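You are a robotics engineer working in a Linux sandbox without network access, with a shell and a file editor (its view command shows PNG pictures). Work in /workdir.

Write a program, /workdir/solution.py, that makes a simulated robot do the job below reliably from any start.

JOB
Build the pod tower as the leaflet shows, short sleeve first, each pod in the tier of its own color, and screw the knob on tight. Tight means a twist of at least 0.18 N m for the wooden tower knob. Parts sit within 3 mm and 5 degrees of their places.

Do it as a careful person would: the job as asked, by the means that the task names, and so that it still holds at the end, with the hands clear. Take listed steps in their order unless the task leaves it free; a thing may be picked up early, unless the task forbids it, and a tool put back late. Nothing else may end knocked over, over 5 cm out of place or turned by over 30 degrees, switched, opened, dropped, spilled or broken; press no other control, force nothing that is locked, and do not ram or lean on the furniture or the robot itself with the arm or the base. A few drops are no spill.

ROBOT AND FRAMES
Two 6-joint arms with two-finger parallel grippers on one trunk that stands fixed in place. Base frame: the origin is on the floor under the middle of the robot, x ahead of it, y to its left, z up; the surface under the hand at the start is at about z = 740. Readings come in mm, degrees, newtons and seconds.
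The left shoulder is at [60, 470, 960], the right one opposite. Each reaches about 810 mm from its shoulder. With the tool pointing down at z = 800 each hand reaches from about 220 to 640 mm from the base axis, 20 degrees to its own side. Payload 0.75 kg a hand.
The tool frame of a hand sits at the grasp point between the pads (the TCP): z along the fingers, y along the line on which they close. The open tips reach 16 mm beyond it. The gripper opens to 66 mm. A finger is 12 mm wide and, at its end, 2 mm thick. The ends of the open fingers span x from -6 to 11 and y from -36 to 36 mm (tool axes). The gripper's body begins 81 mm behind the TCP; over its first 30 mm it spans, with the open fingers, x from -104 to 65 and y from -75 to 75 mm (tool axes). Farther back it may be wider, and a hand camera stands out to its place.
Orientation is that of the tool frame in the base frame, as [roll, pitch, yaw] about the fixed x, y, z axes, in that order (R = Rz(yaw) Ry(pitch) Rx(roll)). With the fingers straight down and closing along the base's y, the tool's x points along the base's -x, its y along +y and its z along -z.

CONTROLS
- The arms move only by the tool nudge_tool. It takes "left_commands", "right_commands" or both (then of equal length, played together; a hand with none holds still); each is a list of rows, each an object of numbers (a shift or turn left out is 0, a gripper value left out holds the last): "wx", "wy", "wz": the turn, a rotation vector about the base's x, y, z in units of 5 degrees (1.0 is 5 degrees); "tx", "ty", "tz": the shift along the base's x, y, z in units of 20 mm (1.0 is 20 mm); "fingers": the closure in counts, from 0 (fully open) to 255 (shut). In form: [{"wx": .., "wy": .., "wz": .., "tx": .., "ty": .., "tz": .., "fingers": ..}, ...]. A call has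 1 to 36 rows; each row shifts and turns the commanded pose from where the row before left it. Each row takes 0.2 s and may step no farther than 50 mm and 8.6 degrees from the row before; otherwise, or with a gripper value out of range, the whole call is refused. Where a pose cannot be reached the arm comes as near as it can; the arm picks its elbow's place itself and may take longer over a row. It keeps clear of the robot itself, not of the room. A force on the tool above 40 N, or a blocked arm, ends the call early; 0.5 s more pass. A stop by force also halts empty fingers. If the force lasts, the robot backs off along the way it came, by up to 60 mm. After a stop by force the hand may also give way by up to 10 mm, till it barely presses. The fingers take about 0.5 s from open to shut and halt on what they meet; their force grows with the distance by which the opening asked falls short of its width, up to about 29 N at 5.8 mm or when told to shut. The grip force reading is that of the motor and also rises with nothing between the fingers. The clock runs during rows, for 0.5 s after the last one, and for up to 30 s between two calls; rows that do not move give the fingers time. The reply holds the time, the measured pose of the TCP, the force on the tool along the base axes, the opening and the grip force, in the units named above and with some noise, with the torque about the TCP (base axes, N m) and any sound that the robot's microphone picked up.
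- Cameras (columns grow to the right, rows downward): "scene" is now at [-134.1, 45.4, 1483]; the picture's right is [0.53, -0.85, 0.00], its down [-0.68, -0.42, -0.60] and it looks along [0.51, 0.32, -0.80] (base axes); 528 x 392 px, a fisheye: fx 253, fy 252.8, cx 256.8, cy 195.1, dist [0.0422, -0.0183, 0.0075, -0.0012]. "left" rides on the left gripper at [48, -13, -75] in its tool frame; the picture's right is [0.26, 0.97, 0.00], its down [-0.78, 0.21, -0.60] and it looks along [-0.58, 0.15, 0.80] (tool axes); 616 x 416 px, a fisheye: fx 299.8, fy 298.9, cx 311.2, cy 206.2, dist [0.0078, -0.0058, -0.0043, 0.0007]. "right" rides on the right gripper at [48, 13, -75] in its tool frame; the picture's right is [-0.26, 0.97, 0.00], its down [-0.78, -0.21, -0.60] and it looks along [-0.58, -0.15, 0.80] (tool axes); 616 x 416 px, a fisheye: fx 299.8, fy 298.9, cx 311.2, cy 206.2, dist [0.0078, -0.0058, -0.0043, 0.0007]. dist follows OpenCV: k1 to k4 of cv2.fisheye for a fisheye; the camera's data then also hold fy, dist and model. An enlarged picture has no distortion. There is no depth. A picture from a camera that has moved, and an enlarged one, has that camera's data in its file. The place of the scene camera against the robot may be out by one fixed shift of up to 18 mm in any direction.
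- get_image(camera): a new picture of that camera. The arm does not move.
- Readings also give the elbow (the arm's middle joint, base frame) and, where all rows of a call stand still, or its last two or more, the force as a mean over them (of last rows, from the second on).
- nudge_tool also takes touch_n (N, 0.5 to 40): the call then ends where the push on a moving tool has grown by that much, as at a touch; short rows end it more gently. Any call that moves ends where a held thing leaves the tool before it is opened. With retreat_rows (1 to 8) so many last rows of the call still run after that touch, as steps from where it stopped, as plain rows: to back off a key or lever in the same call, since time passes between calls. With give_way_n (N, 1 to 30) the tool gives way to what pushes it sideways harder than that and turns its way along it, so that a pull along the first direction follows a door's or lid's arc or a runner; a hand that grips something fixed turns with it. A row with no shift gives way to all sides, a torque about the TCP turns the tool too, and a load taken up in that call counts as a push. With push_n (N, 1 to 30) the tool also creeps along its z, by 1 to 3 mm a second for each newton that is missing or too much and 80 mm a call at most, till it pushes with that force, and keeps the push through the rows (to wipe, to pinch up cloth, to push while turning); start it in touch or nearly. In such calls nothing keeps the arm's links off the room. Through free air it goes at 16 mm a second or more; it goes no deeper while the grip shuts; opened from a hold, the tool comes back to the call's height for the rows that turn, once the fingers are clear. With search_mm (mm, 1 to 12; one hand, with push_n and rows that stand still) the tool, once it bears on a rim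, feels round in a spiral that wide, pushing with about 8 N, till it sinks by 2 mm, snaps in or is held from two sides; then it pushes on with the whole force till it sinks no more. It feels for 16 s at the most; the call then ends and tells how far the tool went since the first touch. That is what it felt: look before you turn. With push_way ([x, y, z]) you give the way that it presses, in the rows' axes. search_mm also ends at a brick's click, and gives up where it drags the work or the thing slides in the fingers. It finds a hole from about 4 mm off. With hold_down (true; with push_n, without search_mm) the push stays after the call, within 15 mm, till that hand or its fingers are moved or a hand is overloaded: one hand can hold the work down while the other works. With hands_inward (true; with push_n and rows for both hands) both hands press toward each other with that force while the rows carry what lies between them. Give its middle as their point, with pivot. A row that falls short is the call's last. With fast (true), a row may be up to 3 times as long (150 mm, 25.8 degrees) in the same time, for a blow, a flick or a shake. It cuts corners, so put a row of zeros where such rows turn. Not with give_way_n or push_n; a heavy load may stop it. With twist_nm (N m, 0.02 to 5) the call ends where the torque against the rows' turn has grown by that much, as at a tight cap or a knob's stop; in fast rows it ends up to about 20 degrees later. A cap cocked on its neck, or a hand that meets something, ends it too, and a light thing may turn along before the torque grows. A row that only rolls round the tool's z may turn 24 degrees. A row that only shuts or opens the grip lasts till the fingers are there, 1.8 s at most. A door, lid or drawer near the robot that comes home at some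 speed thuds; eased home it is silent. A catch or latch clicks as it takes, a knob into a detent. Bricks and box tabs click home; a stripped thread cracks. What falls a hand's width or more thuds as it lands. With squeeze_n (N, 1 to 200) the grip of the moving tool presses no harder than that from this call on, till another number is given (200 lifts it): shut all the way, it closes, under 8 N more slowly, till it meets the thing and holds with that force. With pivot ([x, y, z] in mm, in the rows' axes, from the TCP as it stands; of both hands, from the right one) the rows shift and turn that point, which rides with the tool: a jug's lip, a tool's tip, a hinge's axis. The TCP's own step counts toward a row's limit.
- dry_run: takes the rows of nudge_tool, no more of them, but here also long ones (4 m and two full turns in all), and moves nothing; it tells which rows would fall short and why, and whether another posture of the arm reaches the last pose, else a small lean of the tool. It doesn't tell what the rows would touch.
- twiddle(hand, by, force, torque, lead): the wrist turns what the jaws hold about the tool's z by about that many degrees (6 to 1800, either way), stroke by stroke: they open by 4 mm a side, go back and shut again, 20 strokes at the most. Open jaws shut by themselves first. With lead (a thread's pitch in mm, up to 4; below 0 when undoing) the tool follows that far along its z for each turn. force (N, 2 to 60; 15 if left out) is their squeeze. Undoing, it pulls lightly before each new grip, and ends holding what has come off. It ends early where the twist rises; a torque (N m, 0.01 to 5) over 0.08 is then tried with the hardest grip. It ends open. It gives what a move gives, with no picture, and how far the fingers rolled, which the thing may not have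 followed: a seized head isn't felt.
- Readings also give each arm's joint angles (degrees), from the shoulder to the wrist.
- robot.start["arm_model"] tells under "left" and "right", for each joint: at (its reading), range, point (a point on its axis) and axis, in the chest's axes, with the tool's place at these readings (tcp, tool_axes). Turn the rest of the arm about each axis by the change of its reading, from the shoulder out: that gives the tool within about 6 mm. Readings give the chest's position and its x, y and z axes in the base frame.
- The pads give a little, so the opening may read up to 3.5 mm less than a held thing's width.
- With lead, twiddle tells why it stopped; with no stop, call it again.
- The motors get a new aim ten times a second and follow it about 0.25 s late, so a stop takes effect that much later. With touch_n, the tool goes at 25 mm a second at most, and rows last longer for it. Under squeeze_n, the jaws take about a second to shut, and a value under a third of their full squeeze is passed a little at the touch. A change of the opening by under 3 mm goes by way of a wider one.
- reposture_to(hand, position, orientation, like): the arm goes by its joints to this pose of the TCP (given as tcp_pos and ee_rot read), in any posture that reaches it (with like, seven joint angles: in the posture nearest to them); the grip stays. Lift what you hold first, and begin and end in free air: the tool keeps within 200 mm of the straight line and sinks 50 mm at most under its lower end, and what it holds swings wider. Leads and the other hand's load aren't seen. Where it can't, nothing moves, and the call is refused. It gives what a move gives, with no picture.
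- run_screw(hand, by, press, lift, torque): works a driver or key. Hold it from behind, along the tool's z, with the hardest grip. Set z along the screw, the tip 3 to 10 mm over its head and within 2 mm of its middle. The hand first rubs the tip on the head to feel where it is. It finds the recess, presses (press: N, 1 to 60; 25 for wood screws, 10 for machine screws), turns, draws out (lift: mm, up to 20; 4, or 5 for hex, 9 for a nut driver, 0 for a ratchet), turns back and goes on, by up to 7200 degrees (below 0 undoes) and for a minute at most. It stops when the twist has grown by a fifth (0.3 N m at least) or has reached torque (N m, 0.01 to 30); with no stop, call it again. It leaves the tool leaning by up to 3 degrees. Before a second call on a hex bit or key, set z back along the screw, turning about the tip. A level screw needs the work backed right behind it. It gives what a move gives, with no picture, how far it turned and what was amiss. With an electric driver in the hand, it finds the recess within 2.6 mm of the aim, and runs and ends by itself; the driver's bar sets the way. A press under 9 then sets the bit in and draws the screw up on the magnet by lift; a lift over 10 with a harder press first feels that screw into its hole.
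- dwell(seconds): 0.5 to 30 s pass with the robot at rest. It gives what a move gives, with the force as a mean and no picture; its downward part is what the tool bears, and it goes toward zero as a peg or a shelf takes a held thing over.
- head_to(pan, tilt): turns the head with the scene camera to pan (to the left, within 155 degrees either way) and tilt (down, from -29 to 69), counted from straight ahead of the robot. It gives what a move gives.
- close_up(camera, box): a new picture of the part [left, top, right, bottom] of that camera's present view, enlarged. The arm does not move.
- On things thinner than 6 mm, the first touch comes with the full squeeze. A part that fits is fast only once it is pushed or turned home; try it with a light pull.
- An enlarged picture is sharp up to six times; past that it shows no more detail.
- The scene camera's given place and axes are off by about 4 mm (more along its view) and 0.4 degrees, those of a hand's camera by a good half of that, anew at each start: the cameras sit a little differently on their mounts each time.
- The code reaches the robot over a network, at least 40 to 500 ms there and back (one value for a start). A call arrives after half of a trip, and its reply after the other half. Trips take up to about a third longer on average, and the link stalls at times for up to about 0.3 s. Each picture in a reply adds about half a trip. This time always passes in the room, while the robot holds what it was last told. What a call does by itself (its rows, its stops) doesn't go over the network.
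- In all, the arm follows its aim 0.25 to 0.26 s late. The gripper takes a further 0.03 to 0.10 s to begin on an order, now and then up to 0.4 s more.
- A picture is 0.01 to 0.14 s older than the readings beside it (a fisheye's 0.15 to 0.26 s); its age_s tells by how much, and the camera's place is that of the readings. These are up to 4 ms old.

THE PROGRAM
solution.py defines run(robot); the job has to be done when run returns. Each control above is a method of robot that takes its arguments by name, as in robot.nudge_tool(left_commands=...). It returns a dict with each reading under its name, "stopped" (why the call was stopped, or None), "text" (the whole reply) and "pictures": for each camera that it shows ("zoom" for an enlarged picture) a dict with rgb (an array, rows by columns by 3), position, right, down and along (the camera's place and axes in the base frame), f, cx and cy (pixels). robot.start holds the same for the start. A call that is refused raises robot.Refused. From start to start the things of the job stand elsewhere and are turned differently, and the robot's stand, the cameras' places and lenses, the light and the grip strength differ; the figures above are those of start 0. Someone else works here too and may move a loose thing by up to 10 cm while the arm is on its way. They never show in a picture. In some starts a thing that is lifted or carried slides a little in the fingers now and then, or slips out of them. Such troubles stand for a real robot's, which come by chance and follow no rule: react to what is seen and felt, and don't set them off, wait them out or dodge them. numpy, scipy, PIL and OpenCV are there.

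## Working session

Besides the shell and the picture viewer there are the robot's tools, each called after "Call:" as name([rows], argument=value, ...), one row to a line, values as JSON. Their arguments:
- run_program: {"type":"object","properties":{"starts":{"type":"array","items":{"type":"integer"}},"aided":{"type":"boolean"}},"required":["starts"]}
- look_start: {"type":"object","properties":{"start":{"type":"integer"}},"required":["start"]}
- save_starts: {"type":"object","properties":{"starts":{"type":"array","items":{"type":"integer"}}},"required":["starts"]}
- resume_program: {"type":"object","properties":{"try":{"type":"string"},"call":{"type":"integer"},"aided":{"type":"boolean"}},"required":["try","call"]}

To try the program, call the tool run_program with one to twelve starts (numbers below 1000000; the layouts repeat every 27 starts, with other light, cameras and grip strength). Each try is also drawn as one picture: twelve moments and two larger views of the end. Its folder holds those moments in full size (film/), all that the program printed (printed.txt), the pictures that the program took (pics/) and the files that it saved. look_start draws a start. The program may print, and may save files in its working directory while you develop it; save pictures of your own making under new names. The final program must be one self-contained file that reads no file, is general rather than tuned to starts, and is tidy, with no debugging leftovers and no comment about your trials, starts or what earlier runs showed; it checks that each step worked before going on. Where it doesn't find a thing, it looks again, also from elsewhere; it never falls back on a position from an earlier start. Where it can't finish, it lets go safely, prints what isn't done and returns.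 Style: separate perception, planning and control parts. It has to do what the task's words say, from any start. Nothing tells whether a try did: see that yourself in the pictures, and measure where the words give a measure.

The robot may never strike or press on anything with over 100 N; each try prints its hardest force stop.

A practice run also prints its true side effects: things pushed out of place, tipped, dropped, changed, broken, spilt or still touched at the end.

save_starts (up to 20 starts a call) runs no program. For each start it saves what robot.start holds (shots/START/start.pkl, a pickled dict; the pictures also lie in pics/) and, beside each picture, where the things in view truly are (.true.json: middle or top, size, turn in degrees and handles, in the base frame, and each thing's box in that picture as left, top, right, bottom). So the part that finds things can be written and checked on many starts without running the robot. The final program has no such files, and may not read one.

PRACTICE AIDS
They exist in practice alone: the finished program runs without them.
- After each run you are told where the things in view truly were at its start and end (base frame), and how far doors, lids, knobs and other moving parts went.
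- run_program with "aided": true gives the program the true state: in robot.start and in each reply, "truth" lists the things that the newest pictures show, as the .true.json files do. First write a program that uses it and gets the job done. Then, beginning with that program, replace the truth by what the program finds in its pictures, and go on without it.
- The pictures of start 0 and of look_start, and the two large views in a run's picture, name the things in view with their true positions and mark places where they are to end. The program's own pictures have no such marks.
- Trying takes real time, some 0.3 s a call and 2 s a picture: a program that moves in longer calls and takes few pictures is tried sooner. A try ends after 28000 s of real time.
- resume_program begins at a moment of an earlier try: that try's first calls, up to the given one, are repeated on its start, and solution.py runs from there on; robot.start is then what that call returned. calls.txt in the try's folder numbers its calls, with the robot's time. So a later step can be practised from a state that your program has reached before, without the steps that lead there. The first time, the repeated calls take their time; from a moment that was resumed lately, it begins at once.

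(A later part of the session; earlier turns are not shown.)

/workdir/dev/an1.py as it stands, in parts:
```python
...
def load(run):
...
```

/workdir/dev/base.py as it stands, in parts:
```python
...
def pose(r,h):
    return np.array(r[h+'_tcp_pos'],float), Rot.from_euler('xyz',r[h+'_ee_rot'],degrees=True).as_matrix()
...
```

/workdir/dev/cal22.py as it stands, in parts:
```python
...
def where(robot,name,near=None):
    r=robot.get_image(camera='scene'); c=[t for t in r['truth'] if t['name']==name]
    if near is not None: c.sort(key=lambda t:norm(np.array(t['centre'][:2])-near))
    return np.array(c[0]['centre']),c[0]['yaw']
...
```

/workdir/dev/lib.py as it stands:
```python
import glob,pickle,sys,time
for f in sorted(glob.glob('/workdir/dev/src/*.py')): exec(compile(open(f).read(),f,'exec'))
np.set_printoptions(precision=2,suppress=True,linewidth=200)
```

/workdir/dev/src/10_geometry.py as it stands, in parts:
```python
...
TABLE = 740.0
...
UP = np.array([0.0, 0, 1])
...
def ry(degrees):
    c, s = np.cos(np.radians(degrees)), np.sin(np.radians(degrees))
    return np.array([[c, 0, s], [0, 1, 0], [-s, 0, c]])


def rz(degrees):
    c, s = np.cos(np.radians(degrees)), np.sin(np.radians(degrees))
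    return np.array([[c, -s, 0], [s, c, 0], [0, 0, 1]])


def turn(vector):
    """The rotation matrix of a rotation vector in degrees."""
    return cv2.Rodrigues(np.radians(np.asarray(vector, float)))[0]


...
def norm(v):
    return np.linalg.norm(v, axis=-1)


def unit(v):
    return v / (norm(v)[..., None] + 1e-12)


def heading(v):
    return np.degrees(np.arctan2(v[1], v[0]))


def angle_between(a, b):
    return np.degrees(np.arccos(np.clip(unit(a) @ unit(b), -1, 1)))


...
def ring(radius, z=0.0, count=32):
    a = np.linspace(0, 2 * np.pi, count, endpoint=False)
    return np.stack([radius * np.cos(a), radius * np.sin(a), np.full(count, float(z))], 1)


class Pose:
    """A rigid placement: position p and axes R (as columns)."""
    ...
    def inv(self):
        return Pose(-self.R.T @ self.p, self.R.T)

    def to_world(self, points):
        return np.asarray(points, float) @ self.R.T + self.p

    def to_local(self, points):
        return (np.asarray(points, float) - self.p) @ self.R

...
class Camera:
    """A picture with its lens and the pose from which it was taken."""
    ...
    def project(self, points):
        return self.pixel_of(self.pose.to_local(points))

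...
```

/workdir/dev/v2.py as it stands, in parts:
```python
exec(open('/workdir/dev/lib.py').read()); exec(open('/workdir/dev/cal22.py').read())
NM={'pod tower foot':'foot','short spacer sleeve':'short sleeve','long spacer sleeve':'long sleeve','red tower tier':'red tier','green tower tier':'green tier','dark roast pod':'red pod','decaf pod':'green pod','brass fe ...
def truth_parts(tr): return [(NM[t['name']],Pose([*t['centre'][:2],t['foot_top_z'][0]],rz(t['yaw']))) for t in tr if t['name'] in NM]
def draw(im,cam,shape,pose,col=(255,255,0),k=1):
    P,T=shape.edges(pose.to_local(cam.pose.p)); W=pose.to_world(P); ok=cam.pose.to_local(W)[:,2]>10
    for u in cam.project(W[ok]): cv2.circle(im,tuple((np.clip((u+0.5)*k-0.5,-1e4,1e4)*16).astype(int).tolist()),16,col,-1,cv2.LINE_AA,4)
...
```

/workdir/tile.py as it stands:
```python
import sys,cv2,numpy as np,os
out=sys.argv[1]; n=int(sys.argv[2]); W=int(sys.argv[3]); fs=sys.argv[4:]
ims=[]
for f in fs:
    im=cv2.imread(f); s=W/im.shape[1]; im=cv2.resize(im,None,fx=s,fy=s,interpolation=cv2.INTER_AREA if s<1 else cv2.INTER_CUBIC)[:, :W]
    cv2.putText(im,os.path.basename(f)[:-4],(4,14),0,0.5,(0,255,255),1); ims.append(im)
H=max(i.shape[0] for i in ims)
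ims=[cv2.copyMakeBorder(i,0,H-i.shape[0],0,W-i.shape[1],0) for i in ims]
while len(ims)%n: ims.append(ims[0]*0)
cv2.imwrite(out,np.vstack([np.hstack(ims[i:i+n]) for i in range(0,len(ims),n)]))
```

View /workdir/m1.png

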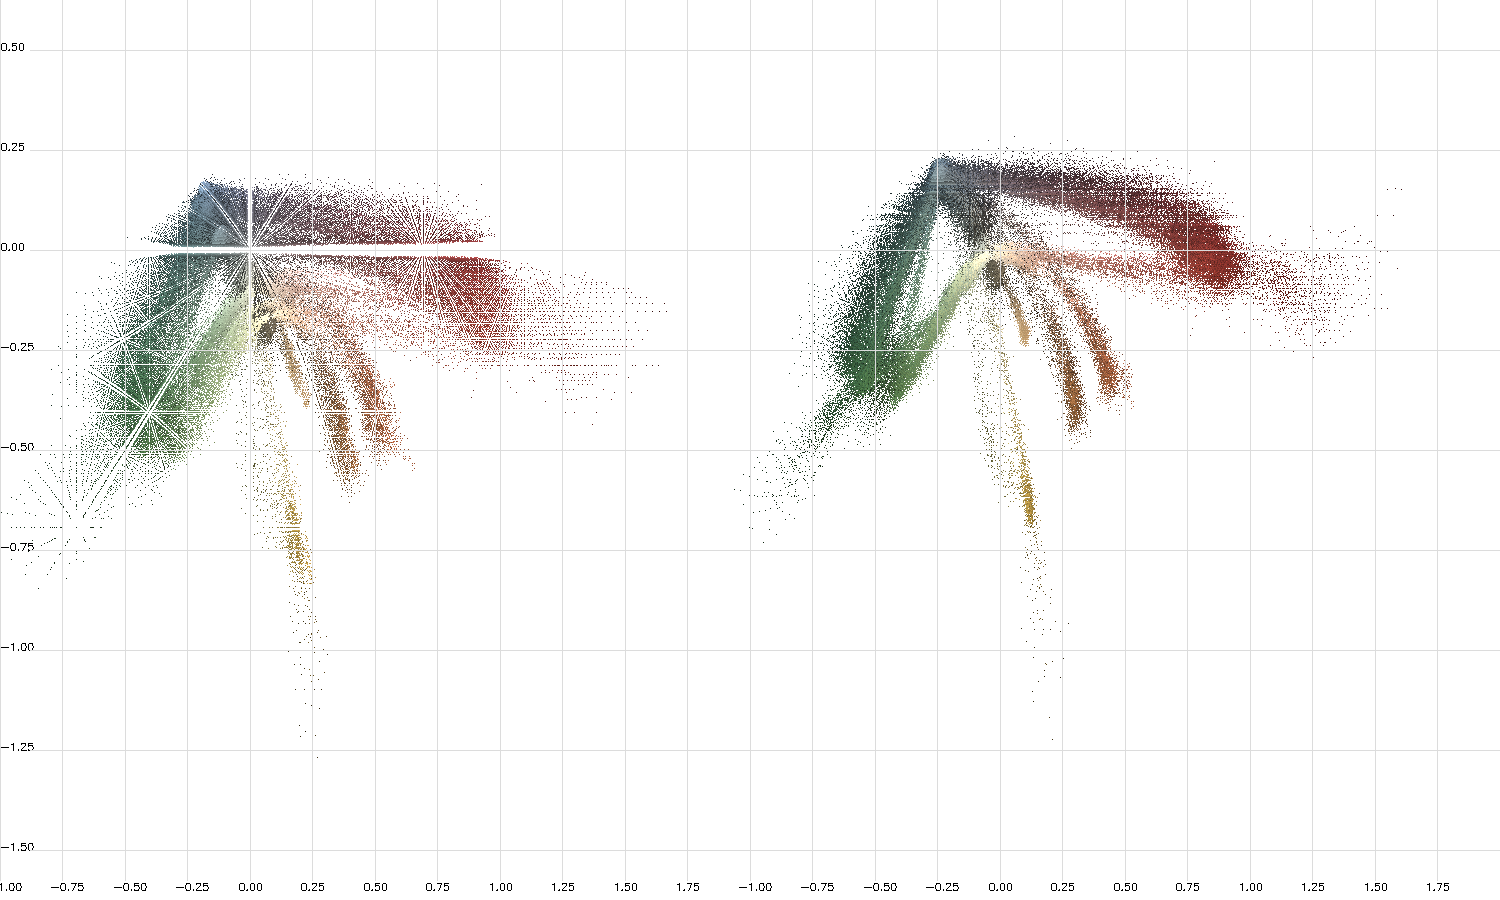

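```bash
cd /workdir; cat > dev/src/20_parts.py <<'E'

# ======================================================================================
# Shapes of the parts and of the gripper
# ======================================================================================


def rounded_square(half, corner, z, count=48):
    """Points round a square with rounded corners."""
    along = np.linspace(-1, 1, count // 4 - 2) * (half - corner)
    arc = np.radians([30, 60])
    side = np.r_[np.stack([np.full_like(along, half), along], 1),
                 half - corner + corner * np.stack([np.cos(arc), np.sin(arc)], 1)]
    side = np.c_[side, np.full(len(side), float(z))]
    return np.concatenate([side @ rz(a).T for a in (0, 90, 180, 270)])


def lattice(*axes):
    """All points with coordinates from the given lists."""
    return np.array(list(itertools.product(*axes)), float)


class Solid:
    """A convex body, given by its corners."""

    def __init__(self, corners):
        self.corners = np.asarray(corners, float)
        self.planes = np.unique(ConvexHull(self.corners).equations.round(5), axis=0)

    def hides(self, points, eye, margin):
        """Which of the points the body, grown by the margin, hides from the eye."""
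        outside = points @ self.planes[:, :3].T + self.planes[:, 3] - margin
        rate = (eye - points) @ self.planes[:, :3].T
        share = -outside / np.where(abs(rate) < 1e-9, 1e-9, rate)
        enter = np.where(rate < 0, share, 0).max(1)
        leave = np.where(rate >= 0, share, 1).min(1)
        return np.maximum(enter, 0) < leave


class Shape:
    """A part's body and the edges that show in pictures; its origin is the middle of its underside.

    The fingers take it at the height pinch, where it is width wide. A square part looks the
    same every 90 degrees, a two-way part also upside down.
    """

    def __init__(self, paint, height, radius, pinch=0.0, width=0.0, square=False, two_way=False):
        self.paint, self.height, self.radius = paint, height, radius
        self.pinch, self.width, self.square, self.two_way = pinch, width, square, two_way
        self.solids, self.cones, self.curves = [], [], []
        self.painted = np.zeros((0, 3))

    def loop(self, points):
        self.curves.append((points, unit(np.roll(points, -1, 0) - np.roll(points, 1, 0))))
        return self

    def rim(self, radius, z, centre=(0, 0), count=32):
        return self.loop(ring(radius, z, count) + [*centre, 0])

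    def cone(self, r0, z0, r1, z1, lower=True, upper=True):
        self.solids.append(Solid(np.r_[ring(r0, z0, 20), ring(r1, z1, 20)]))
        self.cones.append((r0, z0, r1, z1))
        for radius, z, sharp in ((r0, z0, lower), (r1, z1, upper)):
            if sharp:
                self.rim(radius, z)
        return self

    def slab(self, half, corner, z0, z1, count=48):
        self.solids.append(Solid(np.r_[rounded_square(half, corner, z0, 16), rounded_square(half, corner, z1, 16)]))
        return self.loop(rounded_square(half, corner, z0, count)).loop(rounded_square(half, corner, z1, count))

    def post(self, half, z0, z1):
        self.solids.append(Solid(lattice((-half, half), (-half, half), (z0, z1))))
        for x, y in lattice((-half, half), (-half, half)):
            self.curves.append((np.linspace([x, y, z0 + 2], [x, y, z1 - 2], 16), np.tile(UP, (16, 1))))
        return self

    def showing_paint(self, *points):
        self.painted = np.concatenate(points)
        return self

    @property
    def corners(self):
        return np.concatenate([solid.corners for solid in self.solids])

    def hides(self, points, eye, margin):
        return np.any([solid.hides(points, eye, margin) for solid in self.solids], axis=0)

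    def edges(self, eye):
        """Points of the edges and outlines that an eye sees, with their directions."""
        curves = list(self.curves)
        for r0, z0, r1, z1 in self.cones:
            cosine = (r0 - (r0 - r1) / (z1 - z0) * (eye[2] - z0)) / max(norm(eye[:2]), 1e-6)
            shares = np.linspace(0, 1, min(int(z1 - z0) // 2, 14) + 2)[1:-1, None]
            for sign in (1, -1) if abs(cosine) < 1 else ():
                out = rz(heading(eye) + sign * np.degrees(np.arccos(cosine)))[:, 0]
                low, high = r0 * out + z0 * UP, r1 * out + z1 * UP
                curves.append((low + shares * (high - low), np.tile(unit(high - low), (len(shares), 1))))
        points, tangents = (np.concatenate(column) for column in zip(*curves))
        seen = ~self.hides(points, eye, -0.4)
        return points[seen], tangents[seen]

    def rests(self):
        """The ways in which it can lie on a level, with its middle over the origin; upright first."""
        rests = [Pose()]
        if not self.square:
            outline = np.unique([(side * r, z) for r0, z0, r1, z1 in self.cones
                                 for r, z in ((r0, z0), (r1, z1)) for side in (1, -1)], axis=0)
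            hull = ConvexHull(outline)
            for ends, (out, up, offset) in zip(hull.simplices, hull.equations):
                wide = norm(outline[ends[0]] - outline[ends[1]]) > 9
                if wide and (out > 0.01 or (up > 0.99 and not self.two_way)):
                    axes = ry(90 + np.degrees(np.arctan2(up, out)))
                    rests.append(Pose([-axes[0, 2] * self.height / 2, 0, -offset], axes))
        return rests


HOLES = 34.0 * np.array([[1, 1], [-1, 1], [-1, -1], [1, -1]])
FOOT_PLATE, TIER_PLATE, POD_BODY, POST_TOP = 14.0, 5.0, 28.0, 169.0


def sleeve_shape(length):
    shape = Shape("steel", length, 10.5, length - 13, 21, two_way=True)
    return shape.cone(10.5, 0.2, 10.5, length - 0.2).rim(6.9, length - 0.4).rim(6.9, 0.4)


def tier_shape(paint):
    shape = Shape(paint, 24, 82, 16.5, 19, square=True).slab(61, 12, 0, TIER_PLATE, 64)
    shape.slab(9.4, 4, TIER_PLATE, 24, 24).loop(rounded_square(5, 0.5, 24, 20))
    for hole in HOLES:
        shape.rim(20.3, TIER_PLATE, hole, 20)
    bar = lattice(np.linspace(-54, 54, 9), (-6, 6), [TIER_PLATE])
    return shape.showing_paint(bar, bar @ rz(90))


def pod_shape(paint):
    shape = Shape(paint, 44, 23, 36, 46).cone(15.4, 0, 19.7, POD_BODY, upper=False).cone(22.8, POD_BODY, 22.8, 44)
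    return shape.rim(11.6, 44).showing_paint(ring(18, 43, 16), ring(11, 4, 8))


SHAPES = {
    "foot": Shape("dark", POST_TOP, 87, 75, 9, square=True).slab(61.8, 4, 0.7, FOOT_PLATE - 0.7, 80)
    .post(4.45, FOOT_PLATE, 138).cone(2.85, 143, 2.85, POST_TOP - 0.6, lower=False)
    .showing_paint(rounded_square(52, 4, FOOT_PLATE, 32)),
    "red tier": tier_shape("red"),
    "green tier": tier_shape("green"),
    "red pod": pod_shape("red"),
    "green pod": pod_shape("green"),
    "knob": Shape("wood", 34, 17, 23.5, 34).cone(11, 0, 11, 18, upper=False).cone(17, 18, 17, 29)
    .cone(17, 29, 12, 34, lower=False).showing_paint(ring(12, 29, 16)),
    "ferrule": Shape("brass", 12, 14, 6, 28, two_way=True).cone(14, 0, 14, 12).rim(3.6, 11.6).rim(3.6, 0.4)
    .showing_paint(ring(9.5, 11, 16)),
    "long sleeve": sleeve_shape(54),
    "short sleeve": sleeve_shape(28),
}


def leaflet_steps():
    """The leaflet's steps: a kind of part and its seats in the foot's frame."""
    steps, level = [], FOOT_PLATE
    for kind in ("short sleeve", "red tier", "long sleeve", "green tier", "ferrule", "knob"):
        steps.append((kind, [Pose([0, 0, level])]))
        if kind.endswith("tier"):
            steps.append((kind.replace("tier", "pod"), [Pose([*hole, level + TIER_PLATE - POD_BODY]) for hole in HOLES]))
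        level += SHAPES[kind].height
    return steps


STEPS = leaflet_steps()


class Part:
    """One thing of the job and where it is thought to be."""

    def __init__(self, kind, pose, shape=None):
        self.kind, self.pose = kind, pose
        self.shape = shape or SHAPES[kind]

    def at(self, pose):
        return Part(self.kind, pose, self.shape)

    def moved(self, motion):
        return self.at(motion @ self.pose)

    @property
    def middle(self):
        return self.pose.to_world([0, 0, self.shape.height / 2])

    @property
    def corners(self):
        return self.pose.to_world(self.shape.corners)

    def hides(self, points, eye, margin):
        return self.shape.hides(self.pose.to_local(points), self.pose.to_local(eye), margin)


def fingers_at(tool, opening):
    """The two fingers, as a thing that may hide others."""
    shape = Shape("dark", 0, 110)
    sections = (((-5, 9), 2.5, 16), ((-25, 34), 24, -55), ((-25, 34), 24, -80))
    shape.solids = [Solid(np.concatenate([lattice(xs, side * (opening / 2 + np.array([0, thick])), [z])
                                          for xs, thick, z in sections])) for side in (1, -1)]
    return Part("fingers", tool, shape)
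E
cat > dev/src/30_edges.py <<'E'

# ======================================================================================
# Perception: laying the parts' shapes over the edges and colours in a picture
# ======================================================================================

# Range of hue and least saturation of each paint, in the plane of log(red / green), log(blue / green).
PAINTS = {"red": (-22, 25, 0.4), "green": (175, 245, 0.28), "brass": (-105, -64, 0.3), "wood": (-68, -30, 0.2)}
WHITE = np.array([0.03, -0.1], np.float32)


def sample(image, pixels):
    """The image's values at an array of pixel positions with two leading axes."""
    pixels = np.clip(pixels, -1e4, 1e4).astype(np.float32)
    return cv2.remap(image, pixels[..., 0], pixels[..., 1], cv2.INTER_LINEAR, borderMode=cv2.BORDER_REPLICATE)


def blurred(image, sigma):
    return cv2.GaussianBlur(image.astype(np.float32), (0, 0), sigma)


def disc(radius):
    return cv2.getStructuringElement(cv2.MORPH_ELLIPSE, (2 * int(radius) + 1,) * 2)


def nudge(frame, step):
    """The motion that shifts and turns by the six values of step, in and about the frame."""
    return frame @ Pose(step[:3], turn(step[3:])) @ frame.inv()


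class View:
    """A picture, prepared for finding edges and colours, and the things that may hide something in it."""

    def __init__(self, camera, screens=()):
        self.camera, self.screens = camera, list(screens)
        self.image = blurred(np.log(camera.rgb + 20.0), 0.8)
        smooth = np.log(blurred(camera.rgb, 1.2) + 4)
        self.tint = smooth[..., ::2] - smooth[..., 1:2] - WHITE
        self.light = smooth.mean(2)
        self._maps = {}

    def behind(self, things):
        """The same view with more things in the way."""
        view = copy.copy(self)
        view.screens = self.screens + list(things)
        return view

    def paint(self, name):
        """Where the picture shows that paint; steel shows as anything darker than its surroundings."""
        if name not in self._maps:
            hue, saturation = np.degrees(np.arctan2(self.tint[..., 1], self.tint[..., 0])), norm(self.tint)
            if name in PAINTS:
                first, last, least = PAINTS[name]
                shows = ((hue - first) % 360 < last - first) & (saturation > least)
            elif name == "dark":
                shows = (self.light < np.median(self.light) - 0.4) & (saturation < 0.22)
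            else:
                shows = cv2.morphologyEx(self.light, cv2.MORPH_BLACKHAT, np.ones((25, 25))) > 0.3
            self._maps[name] = shows.astype(np.float32)
        return self._maps[name]

    def covered_by(self, parts, margin=0):
        """Which pixels the parts cover."""
        cover = np.zeros(self.light.shape, np.uint8)
        for part in parts:
            for solid in part.shape.solids:
                pixels = self.camera.project(part.pose.to_world(solid.corners))
                cv2.fillConvexPoly(cover, cv2.convexHull(np.clip(pixels, -1e4, 1e4).round().astype(np.int32)), 1)
        return cv2.dilate(cover, disc(margin)) > 0

    def unhidden(self, points, part, fellows=()):
        """Which of the part's points are in the picture and not behind a fellow or a screen."""
        camera, eye = self.camera, self.camera.pose.p
        seen = camera.shows(camera.project(points), 3) & (camera.pose.to_local(points)[:, 2] > 15)
        for other in [*fellows, *self.screens]:
            sizes = [np.hypot(p.shape.radius, p.shape.height / 2) / norm(p.middle - eye) for p in (part, other)]
            apart = np.radians(angle_between(part.middle - eye, other.middle - eye))
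            if other is not part and seen.any() and apart < np.arcsin(np.minimum(sizes, 1)).sum():
                seen[seen] = ~other.hides(points[seen], eye, -0.4 if other in fellows else 0.6)
        return seen

    def edges(self, parts):
        """Visible edge points of the parts, their pixels, the normals there and the pixels per mm."""
        camera, eye = self.camera, self.camera.pose.p
        found = []
        for part in parts:
            points, tangents = part.shape.edges(part.pose.to_local(eye))
            points, tangents = part.pose.to_world(points), tangents @ part.pose.R.T
            found.append(np.c_[points, tangents][self.unhidden(points, part, parts)])
        points, tangents = np.split(np.concatenate(found), 2, axis=1)
        pixels = camera.project(points)
        normals = unit(camera.project(points + 0.2 * tangents) - pixels) @ [[0, 1], [-1, 0]]
        across = unit(np.cross(tangents, points - eye))
        scale = abs(((camera.project(points + 0.2 * across) - pixels) * normals).sum(1)) / 0.2
        return points, pixels, normals, scale

    def share_in_sight(self, part):
        """The share of the part's edges that nothing else hides."""
        points = part.pose.to_world(part.shape.edges(part.pose.to_local(self.camera.pose.p))[0])
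        return self.unhidden(points, part).mean()

    def nearest_edges(self, pixels, normals, reach):
        """Offset along each normal of the likeliest edge within reach pixels, and its clearness, 0 to 1."""
        steps = np.linspace(-1, 1, 25)
        lines = pixels[:, None] + (reach[:, None] * steps)[..., None] * normals[:, None]
        along = (normals @ [[0, 1], [-1, 0]])[:, None]
        rise = sum(sample(self.image, lines + k * along + normals[:, None])
                   - sample(self.image, lines + k * along - normals[:, None]) for k in (-1.5, 0, 1.5)) / 3
        strength = norm(rise)
        peak = (strength[:, 1:-1] >= strength[:, :-2]) & (strength[:, 1:-1] >= strength[:, 2:])
        merit = peak * np.sqrt(strength[:, 1:-1]) * np.exp(-steps[1:-1] ** 2)
        rows, best = np.arange(len(pixels)), merit.argmax(1) + 1
        low, top, high = (strength[rows, best + k] for k in (-1, 0, 1))
        fine = np.clip(0.5 * (high - low) / (2 * top - low - high + 1e-9), -0.5, 0.5)
        return (steps[best] + fine / 12) * reach, peak.any(1) * np.clip((top - 0.03) / 0.1, 0, 1)

    def support(self, pixels, normals, blur):
        """How much the picture looks like an edge of that direction at each pixel, 0 to 1."""
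        blur = max(round(blur * 2) / 2, 0.5)
        if blur not in self._maps:
            gx, gy = (cv2.Sobel(self.image, -1, 1 - k, k) / 4 for k in (0, 1))
            tensor = np.stack([(gx * gx - gy * gy).sum(2), 2 * (gx * gy).sum(2)], -1)
            self._maps[blur] = blurred(tensor / np.sqrt(norm(tensor) + 1e-6)[..., None], blur) * (1 + blur / 2)
        doubled = np.stack([normals[..., 0] ** 2 - normals[..., 1] ** 2, 2 * normals[..., 0] * normals[..., 1]], -1)
        agreement = np.maximum((sample(self._maps[blur], pixels) * doubled).sum(-1), 0)
        return agreement / (agreement + 0.12)

    def painted(self, part, shifts=np.zeros((1, 3))):
        """The share of the part's paint that shows where it should, after each of the shifts."""
        points = part.pose.to_world(part.shape.painted)
        points = points[self.unhidden(points, part)]
        if len(points) < 4:
            return np.ones(len(shifts))
        return sample(self.paint(part.shape.paint), self.camera.project(points + shifts[:, None])).mean(1)

    def merits(self, parts, shifts, blur):
        """How well the parts match the picture after each of the shifts; blur is in mm."""
        points, _, normals, scale = self.edges(parts)
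        if len(points) < 20:
            return np.zeros(len(shifts))
        support = self.support(self.camera.project(points + shifts[:, None]), normals, blur * np.median(scale))
        return support.sum(1) / (len(points) + 10) * (0.5 + 0.5 * self.painted(parts[-1], shifts))


def best_match(view, choices, shifts, blur):
    """Of several groups of parts, each tried at all the shifts, the one that matches the picture best."""
    merits = np.array([view.merits(parts, shifts, blur) for parts in choices])
    choice, shift = np.unravel_index(merits.argmax(), merits.shape)
    return [part.moved(Pose(shifts[shift])) for part in choices[choice]]


def fit(views, parts, frame, spread, reaches=(3.0, 2.0, 1.2, 0.8)):
    """The motion, of about that spread in the frame, that lays the parts on the pictures' edges.

    Also gives the share of the visible edge points that were found.
    """
    step, spread = np.zeros(6), np.asarray(spread, float)
    for reach in reaches:
        motion, rows = nudge(frame, step), []
        probes = [nudge(frame, step + 0.01 * e) @ motion.inv() for e in np.eye(6)]
        for view in views:
            points, pixels, normals, scale = view.edges([part.moved(motion) for part in parts])
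            if len(points):
                offset, clear = view.nearest_edges(pixels, normals, reach * scale + 1.5)
                slopes = [((view.camera.project(p.to_world(points)) - pixels) * normals).sum(1) / 0.01 for p in probes]
                rows.append(np.c_[np.stack([offset, *slopes], 1) / (0.15 * scale + 0.3)[:, None], clear])
        if sum(map(len, rows)) < 12:
            return Pose(), 0.0
        rows, change = np.concatenate(rows), np.zeros(6)
        offset, slopes, clear = rows[:, 0], rows[:, 1:7], rows[:, 7]
        for width in (3 * reach, 2 * reach, 1.5 * reach, 1.5 * reach):
            weight = clear / (1 + ((offset - slopes @ change) / width) ** 2) ** 2 / 2.5 ** 2
            change = np.linalg.solve(slopes.T @ (slopes * weight[:, None]) + np.diag(spread ** -2),
                                     slopes.T @ (weight * offset) - step / spread ** 2)
        step = step + change
    return nudge(frame, step), float(np.mean(clear * (abs(offset - slopes @ change) < 2.5)))
E
cat > dev/src/35_find.py <<'E'

# ======================================================================================
# Perception: finding the parts, the table and whatever else stands on it
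# ======================================================================================

NEAR, FAR, WIDE = 150.0, 900.0, 750.0  # the stretch of the table's level that is mapped
CELL = 2.5
ON_TABLE = (4, 4, 1.0, 0.3, 0.3, 5)  # spread of a resting part's pose
GOOD_MATCH = 0.55


def level_points(cell, z=TABLE):
    """A grid over the mapped stretch: rows run from far to near, columns from left to right."""
    x, y = np.meshgrid(np.arange(FAR, NEAR, -cell), np.arange(WIDE, -WIDE, -cell), indexing="ij")
    return np.stack([x, y, np.full_like(x, z)], -1)


def cell_of(points):
    """Column and row in the maps, not rounded."""
    return (np.array([WIDE, FAR]) - np.asarray(points)[..., 1::-1]) / CELL


def flat_shifts(reach, step):
    steps = np.arange(-(reach // step), reach // step + 1) * step
    return lattice(steps, steps, [0])


def mosaic(cameras):
    """One camera that looks straight down, with 1 mm pixels on the table, made of pictures from one place."""
    points, eye = level_points(1.0), cameras[0].pose.p
    rgb, best = np.zeros(points.shape, np.uint8), np.full(points.shape[:2], -np.inf)
    for camera in cameras:
        pixels = cv2.resize(camera.project(level_points(5.0) + [-2, -2, 0]).astype(np.float32), best.shape[::-1])
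        inside = np.minimum(pixels, camera.size - 1 - pixels).min(-1)
        worth = np.where(inside > 0, inside + camera.focal[0], inside)
        rgb[worth > best] = sample(camera.rgb, pixels)[worth > best]
        best = np.maximum(best, worth)
    return Camera({"rgb": rgb, "position": eye, "right": [0, -1, 0], "down": [-1, 0, 0], "along": [0, 0, -1],
                   "f": eye[2] - TABLE, "cx": WIDE - eye[1], "cy": FAR - eye[0]})


def likely_places(view, shape, region):
    """Places on the table where the shape's paint shows and nothing known accounts for it."""
    points = level_points(2 * CELL, TABLE + min(shape.height * 0.7, 12 if shape.square else 40))
    pixels = view.camera.project(points)
    paint = view.paint(shape.paint) * ~view.covered_by(view.screens, 3)
    cover = sample(paint, pixels) * view.camera.shows(pixels) * region[::2, ::2]
    cover = blurred(cover, 0.6 * shape.radius / (2 * CELL))
    peaks = (cover >= cv2.dilate(cover, disc(shape.radius / (2 * CELL)))) & (cover > 0.18)
    return points[peaks][np.argsort(-cover[peaks])][:10, :2]


def refit(view, part, spread=ON_TABLE):
    """The part laid exactly on the picture, and how well it matches there, 0 to 1."""
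    motion, share = fit([view], [part], Pose(part.middle), spread)
    part = part.moved(motion)
    return part, share * min(1.0, 0.3 + view.painted(part)[0]) * min(1.0, 0.5 + view.share_in_sight(part))


def match_near(view, kind, place, rest, spread=ON_TABLE):
    """The best match for a part that rests in the given way near the place."""
    shape = SHAPES[kind]
    yaws = range(0, 90, 5) if shape.square else range(0, 360, 15) if 5 < rest.lean < 175 else [0]
    choices = [[Part(kind, Pose([*place, TABLE], rz(yaw)) @ rest)] for yaw in yaws]
    reach = 18 + 0.4 * shape.height * (not shape.square)
    return refit(view, best_match(view, choices, flat_shifts(reach, 3), 2.0)[0], spread)


def find_parts(view, wanted, region, fallen=False, spread=ON_TABLE):
    """Looks on the table for parts of the wanted kinds, upright or else fallen; gives those found."""
    found = []
    for _, kinds in itertools.groupby(SHAPES, lambda k: (SHAPES[k].paint, SHAPES[k].square)):
        missing = [kind for kind in kinds for _ in range(wanted.count(kind))]
        if not missing:
            continue
        rest_of_view = view.behind(found)
        matches = [match_near(rest_of_view, kind, place, rest, spread)
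                   for place in likely_places(rest_of_view, SHAPES[missing[0]], region) for kind in sorted(set(missing))
                   for rest in (SHAPES[kind].rests()[1:] if fallen else [Pose()])]
        for part, match in sorted(matches, key=lambda m: -m[1]):
            if match > GOOD_MATCH and part.kind in missing and not any(overlap(part, other) for other in found):
                missing.remove(part.kind)
                found.append(part)
    return found


def overlap(a, b):
    """Whether two resting parts would take up the same room."""
    sizes = [0.7 * p.shape.radius if p.shape.square else min(p.shape.radius, p.shape.height / 2) for p in (a, b)]
    return norm((a.middle - b.middle)[:2]) < 0.9 * sum(sizes) + 8 * (a.shape.paint == b.shape.paint)


def bare_table(view):
    """Which pixels of a mosaic show the bare table top."""
    middle = np.s_[250:550:4, 300:-300:4]
    tint = np.median(view.tint[middle].reshape(-1, 2), axis=0)
    bare = (norm(blurred(view.tint, 1.5) - tint) < 0.13) & (view.light > np.median(view.light[middle]) - 0.9)
    bare = cv2.morphologyEx(bare.astype(np.uint8), cv2.MORPH_OPEN, disc(2))
    _, patches, stats, _ = cv2.connectedComponentsWithStats(bare)
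    return patches == 1 + stats[1:, cv2.CC_STAT_AREA].argmax(), bare > 0


def table_top(view):
    """The cells of the map that lie on the table."""
    outline = cv2.convexHull(cv2.findNonZero(bare_table(view)[0].astype(np.uint8)))
    top = cv2.fillConvexPoly(np.zeros(view.light.shape, np.float32), outline, 1)
    return sample(top, view.camera.project(level_points(CELL))) > 0.5


def clutter_heights(view, parts, table):
    """How high, at the most, things that are no part of the job stand on each cell of the table."""
    strange = ~bare_table(view)[1] & ~view.covered_by(parts, 6)
    strange = cv2.morphologyEx(strange.astype(np.float32), cv2.MORPH_OPEN, disc(5))
    strange = cv2.morphologyEx(strange, cv2.MORPH_CLOSE, disc(5))
    hidden = np.maximum(strange, view.covered_by(parts, 6))
    standing = table & (sample(strange, view.camera.project(level_points(CELL))) > 0.5)
    heights = np.zeros(table.shape, np.float32)
    for height in range(20, 300, 20):
        heights[standing] = height
        standing &= sample(hidden, view.camera.project(level_points(CELL, TABLE + height))) > 0.5
    return heights
E
cat > dev/v5.py <<'E'
exec(open('/workdir/dev/v2.py').read().split("if __name__")[0])
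ALL=['foot']+[k for k,s in STEPS for _ in s]
_mn=match_near; M=[]
def match_near(*a):
    r=_mn(*a); M.append(r); return r
for s in map(int,sys.argv[1:]):
    d=pickle.load(open(f'/workdir/runs/020_start{s}/survey.pkl','rb')); t0=time.time(); M.clear()
    v=View(mosaic([Camera(p) for p,t in d])); t1=time.time()
    table=table_top(v); t2=time.time(); parts=find_parts(v,ALL,cv2.dilate(table.astype(np.uint8),disc(6))>0); t3=time.time()
    H=clutter_heights(v,parts,table); t4=time.time()
    tr=truth_parts(d[0][1]); err=[min((p.pose.p-q.p for k,q in tr if k==p.kind),key=norm,default=np.zeros(3)*np.nan) for p in parts]
    A=np.array([[1,*p.pose.p[:2]] for p in parts]); err=np.array(err); ok=~np.isnan(err[:,0]); res=err[ok]-A[ok]@np.linalg.lstsq(A[ok],err[ok],rcond=None)[0]
    print(s,len(parts),'t %.1f %.1f %.1f %.1f'%(t1-t0,t2-t1,t3-t2,t4-t3),'mean',np.nanmean(err,0),'res',abs(res).max(0))
    print('   ok',' '.join('%s%.2f'%(''.join(w[0] for w in p.kind.split()),m) for p,m in M if p in parts),'| rej',' '.join('%s%.2f'%(''.join(w[0] for w in p.kind.split()),m) for p,m in M if p not in parts and m>0.3))
    im=v.camera.rgb.copy()
    for p in parts: draw(im,v.camera,p.shape,p.pose)
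    h=cv2.resize(H,im.shape[1::-1],interpolation=0); im[h>0]=im[h>0]//2+cv2.applyColorMap((h*0.9).astype(np.uint8),cv2.COLORMAP_JET)[h>0][:,::-1]//2
    im[cv2.resize(table.astype(np.uint8),im.shape[1::-1])==0]//=3
    cv2.imwrite(f'/tmp/m{s}.png',im[...,::-1])
E
python dev/v5.py 0 1 2 3 4 5 6 7 8 9; python tile.py m2.png 2 750 /tmp/m[0-7].png
```

```text
0 15 t 0.6 0.1 1.6 0.2 mean [37.86 -3.53  0.06] res [205.77 121.21   0.17]
   ok f0.65 rt0.90 gt0.87 rp0.89 rp0.89 rp0.84 rp0.91 gp0.91 gp0.85 gp0.95 gp0.84 k0.85 f0.71 ss0.62 ls0.62 | rej rp0.34 gp0.30 gp0.44 ls0.35 ss0.46 ls0.40 ss0.35 ls0.55 ls0.61 ss0.49 ls0.52 ss0.41 ls0.62 ss0.42 ls0.46 ss0.42 ls0.51 ss0.58 ls0.57 ss0.53
1 15 t 0.5 0.1 1.5 0.2 mean [ 37.11 -42.3   -0.07] res [202.32 264.57   0.46]
   ok f0.82 rt0.91 gt0.94 rp0.91 rp0.88 rp0.89 rp0.94 gp0.88 gp0.91 gp0.93 gp0.94 k0.77 f0.77 ls0.63 ss0.62 | rej rp0.32 gp0.32 gp0.41 gp0.34 gp0.32 k0.44 ls0.35 ss0.34 ls0.54 ss0.48 ss0.36 ls0.46 ss0.34 ls0.53 ss0.48 ls0.55 ss0.41 ls0.52 ls0.52 ss0.32 ls0.46 ss0.58
2 14 t 0.5 0.1 1.5 0.2 mean [  2.81 -70.02  -0.07] res [ 62.88 485.2    0.56]
   ok f0.85 rt0.91 gt0.87 rp0.95 rp0.88 rp0.88 rp0.92 gp0.89 gp0.90 gp0.96 gp0.87 f0.87 ls0.67 ss0.60 | rej gt0.38 rp0.34 gp0.32 gp0.35 gp0.42 gp0.40 gp0.41 ss0.40 ls0.55 ss0.54 ls0.52 ss0.39 ls0.65 ss0.41 ls0.45 ss0.47 ss0.32 ls0.66 ss0.53 ls0.33 ss0.45 ls0.54 ls0.50 ss0.56
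3 14 t 0.5 0.1 1.7 0.2 mean [ 22.42 -59.42  -0.07] res [121.79 302.21   0.33]
   ok f0.84 rt0.88 gt0.87 rp0.88 rp0.96 rp0.92 rp0.93 gp0.91 gp0.94 gp0.88 gp0.95 f0.94 ls0.64 ss0.65 | rej rp0.34 gp0.32 gp0.33 gp0.33 gp0.47 gp0.32 ls0.46 ss0.47 ls0.48 ss0.34 ls0.38 ss0.41 ls0.35 ss0.38 ls0.39 ss0.47 ls0.37 ss0.53 ss0.48 ls0.46 ls0.37 ss0.53 ls0.44 ss0.53
4 14 t 0.5 0.1 1.5 0.2 mean [ 28.47 -52.92   0.12] res [ 98.11 292.36   0.34]
   ok f0.85 rt0.96 gt0.95 rp0.96 rp0.90 rp0.90 rp0.92 gp0.93 gp0.91 gp0.83 gp0.92 f0.97 ls0.68 ss0.67 | rej rp0.36 gp0.37 gp0.37 gp0.31 gp0.49 gp0.37 ls0.56 ss0.50 ss0.35 ls0.50 ss0.49 ls0.53 ss0.46 ls0.68 ss0.47 ls0.68 ss0.62 ls0.36 ss0.45 ss0.36 ls0.49 ls0.39 ss0.52
5 13 t 0.5 0.1 1.5 0.2 mean [-13.45 -23.49  -0.21] res [ 27.72 286.6    0.38]
   ok f0.69 rt0.87 gt0.80 rp0.94 rp0.93 rp0.87 rp0.94 gp0.91 gp0.85 gp0.89 gp0.89 f0.82 ls0.67 | rej gp0.36 gp0.38 gp0.40 ls0.36 ss0.32 ls0.46 ls0.42 ss0.36 ls0.42 ss0.47 ls0.45 ss0.52 ss0.48 ls0.51 ss0.39 ls0.36 ss0.41 ss0.35 ls0.38
6 14 t 0.5 0.1 1.4 0.2 mean [   5.01 -109.02   -0.09] res [ 97.76 378.1    0.59]
   ok f0.81 rt0.88 gt0.85 rp0.94 rp0.88 rp0.93 rp0.94 gp0.90 gp0.96 gp0.93 gp0.95 f0.84 ss0.63 ls0.64 | rej rp0.43 gp0.42 gp0.48 gp0.40 ls0.47 ss0.38 ls0.35 ss0.39 ls0.51 ss0.47 ls0.39 ss0.38 ls0.54 ss0.47 ls0.43 ss0.34 ls0.39 ss0.52 ls0.63 ss0.46 ls0.52 ss0.50
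7 15 t 0.5 0.1 1.6 0.2 mean [ 17.33 -71.91   0.09] res [ 94.02 523.8    0.26]
   ok f0.78 rt0.92 gt0.94 rp0.89 rp0.90 rp0.94 rp0.92 gp0.90 gp0.93 gp0.90 gp0.91 k0.91 f0.90 ss0.63 ls0.70 | rej gt0.34 rp0.37 gp0.38 gp0.41 gp0.39 gp0.47 k0.55 f0.71 ls0.70 ss0.65 ls0.53 ss0.45 ls0.45 ss0.38 ls0.51 ss0.47 ls0.41 ss0.56 ls0.53 ss0.48 ls0.56 ss0.51 ls0.49 ss0.40 ls0.41 ss0.45
8 14 t 0.5 0.1 1.5 0.2 mean [  23.39 -105.09   -0.03] res [ 66.95 508.73   0.31]
   ok f0.73 rt0.94 gt0.84 rp0.87 rp0.96 rp0.93 rp0.92 gp0.93 gp0.92 gp0.88 gp0.88 f0.94 ls0.70 ss0.57 | rej gt0.31 rp0.32 gp0.44 gp0.34 gp0.37 ls0.30 ss0.44 ls0.66 ss0.39 ls0.45 ss0.41 ls0.33 ss0.38 ss0.49 ls0.37 ls0.64 ss0.50 ls0.51 ls0.50 ss0.48 ls0.66 ss0.46
9 14 t 0.5 0.1 1.6 0.2 mean [ 48.49 -36.63   0.29] res [159.03 308.8    0.74]
   ok f0.72 rt0.86 gt0.90 rp0.94 rp0.92 rp0.86 rp0.91 gp0.90 gp0.90 gp0.90 gp0.88 f0.94 ls0.64 ss0.59 | rej gt0.35 rp0.36 gp0.36 gp0.44 gp0.33 ls0.53 ss0.53 ls0.53 ss0.48 ss0.38 ls0.34 ss0.45 ls0.43 ls0.53 ss0.48 ls0.50 ss0.41 ls0.56 ss0.59 ls0.43
```

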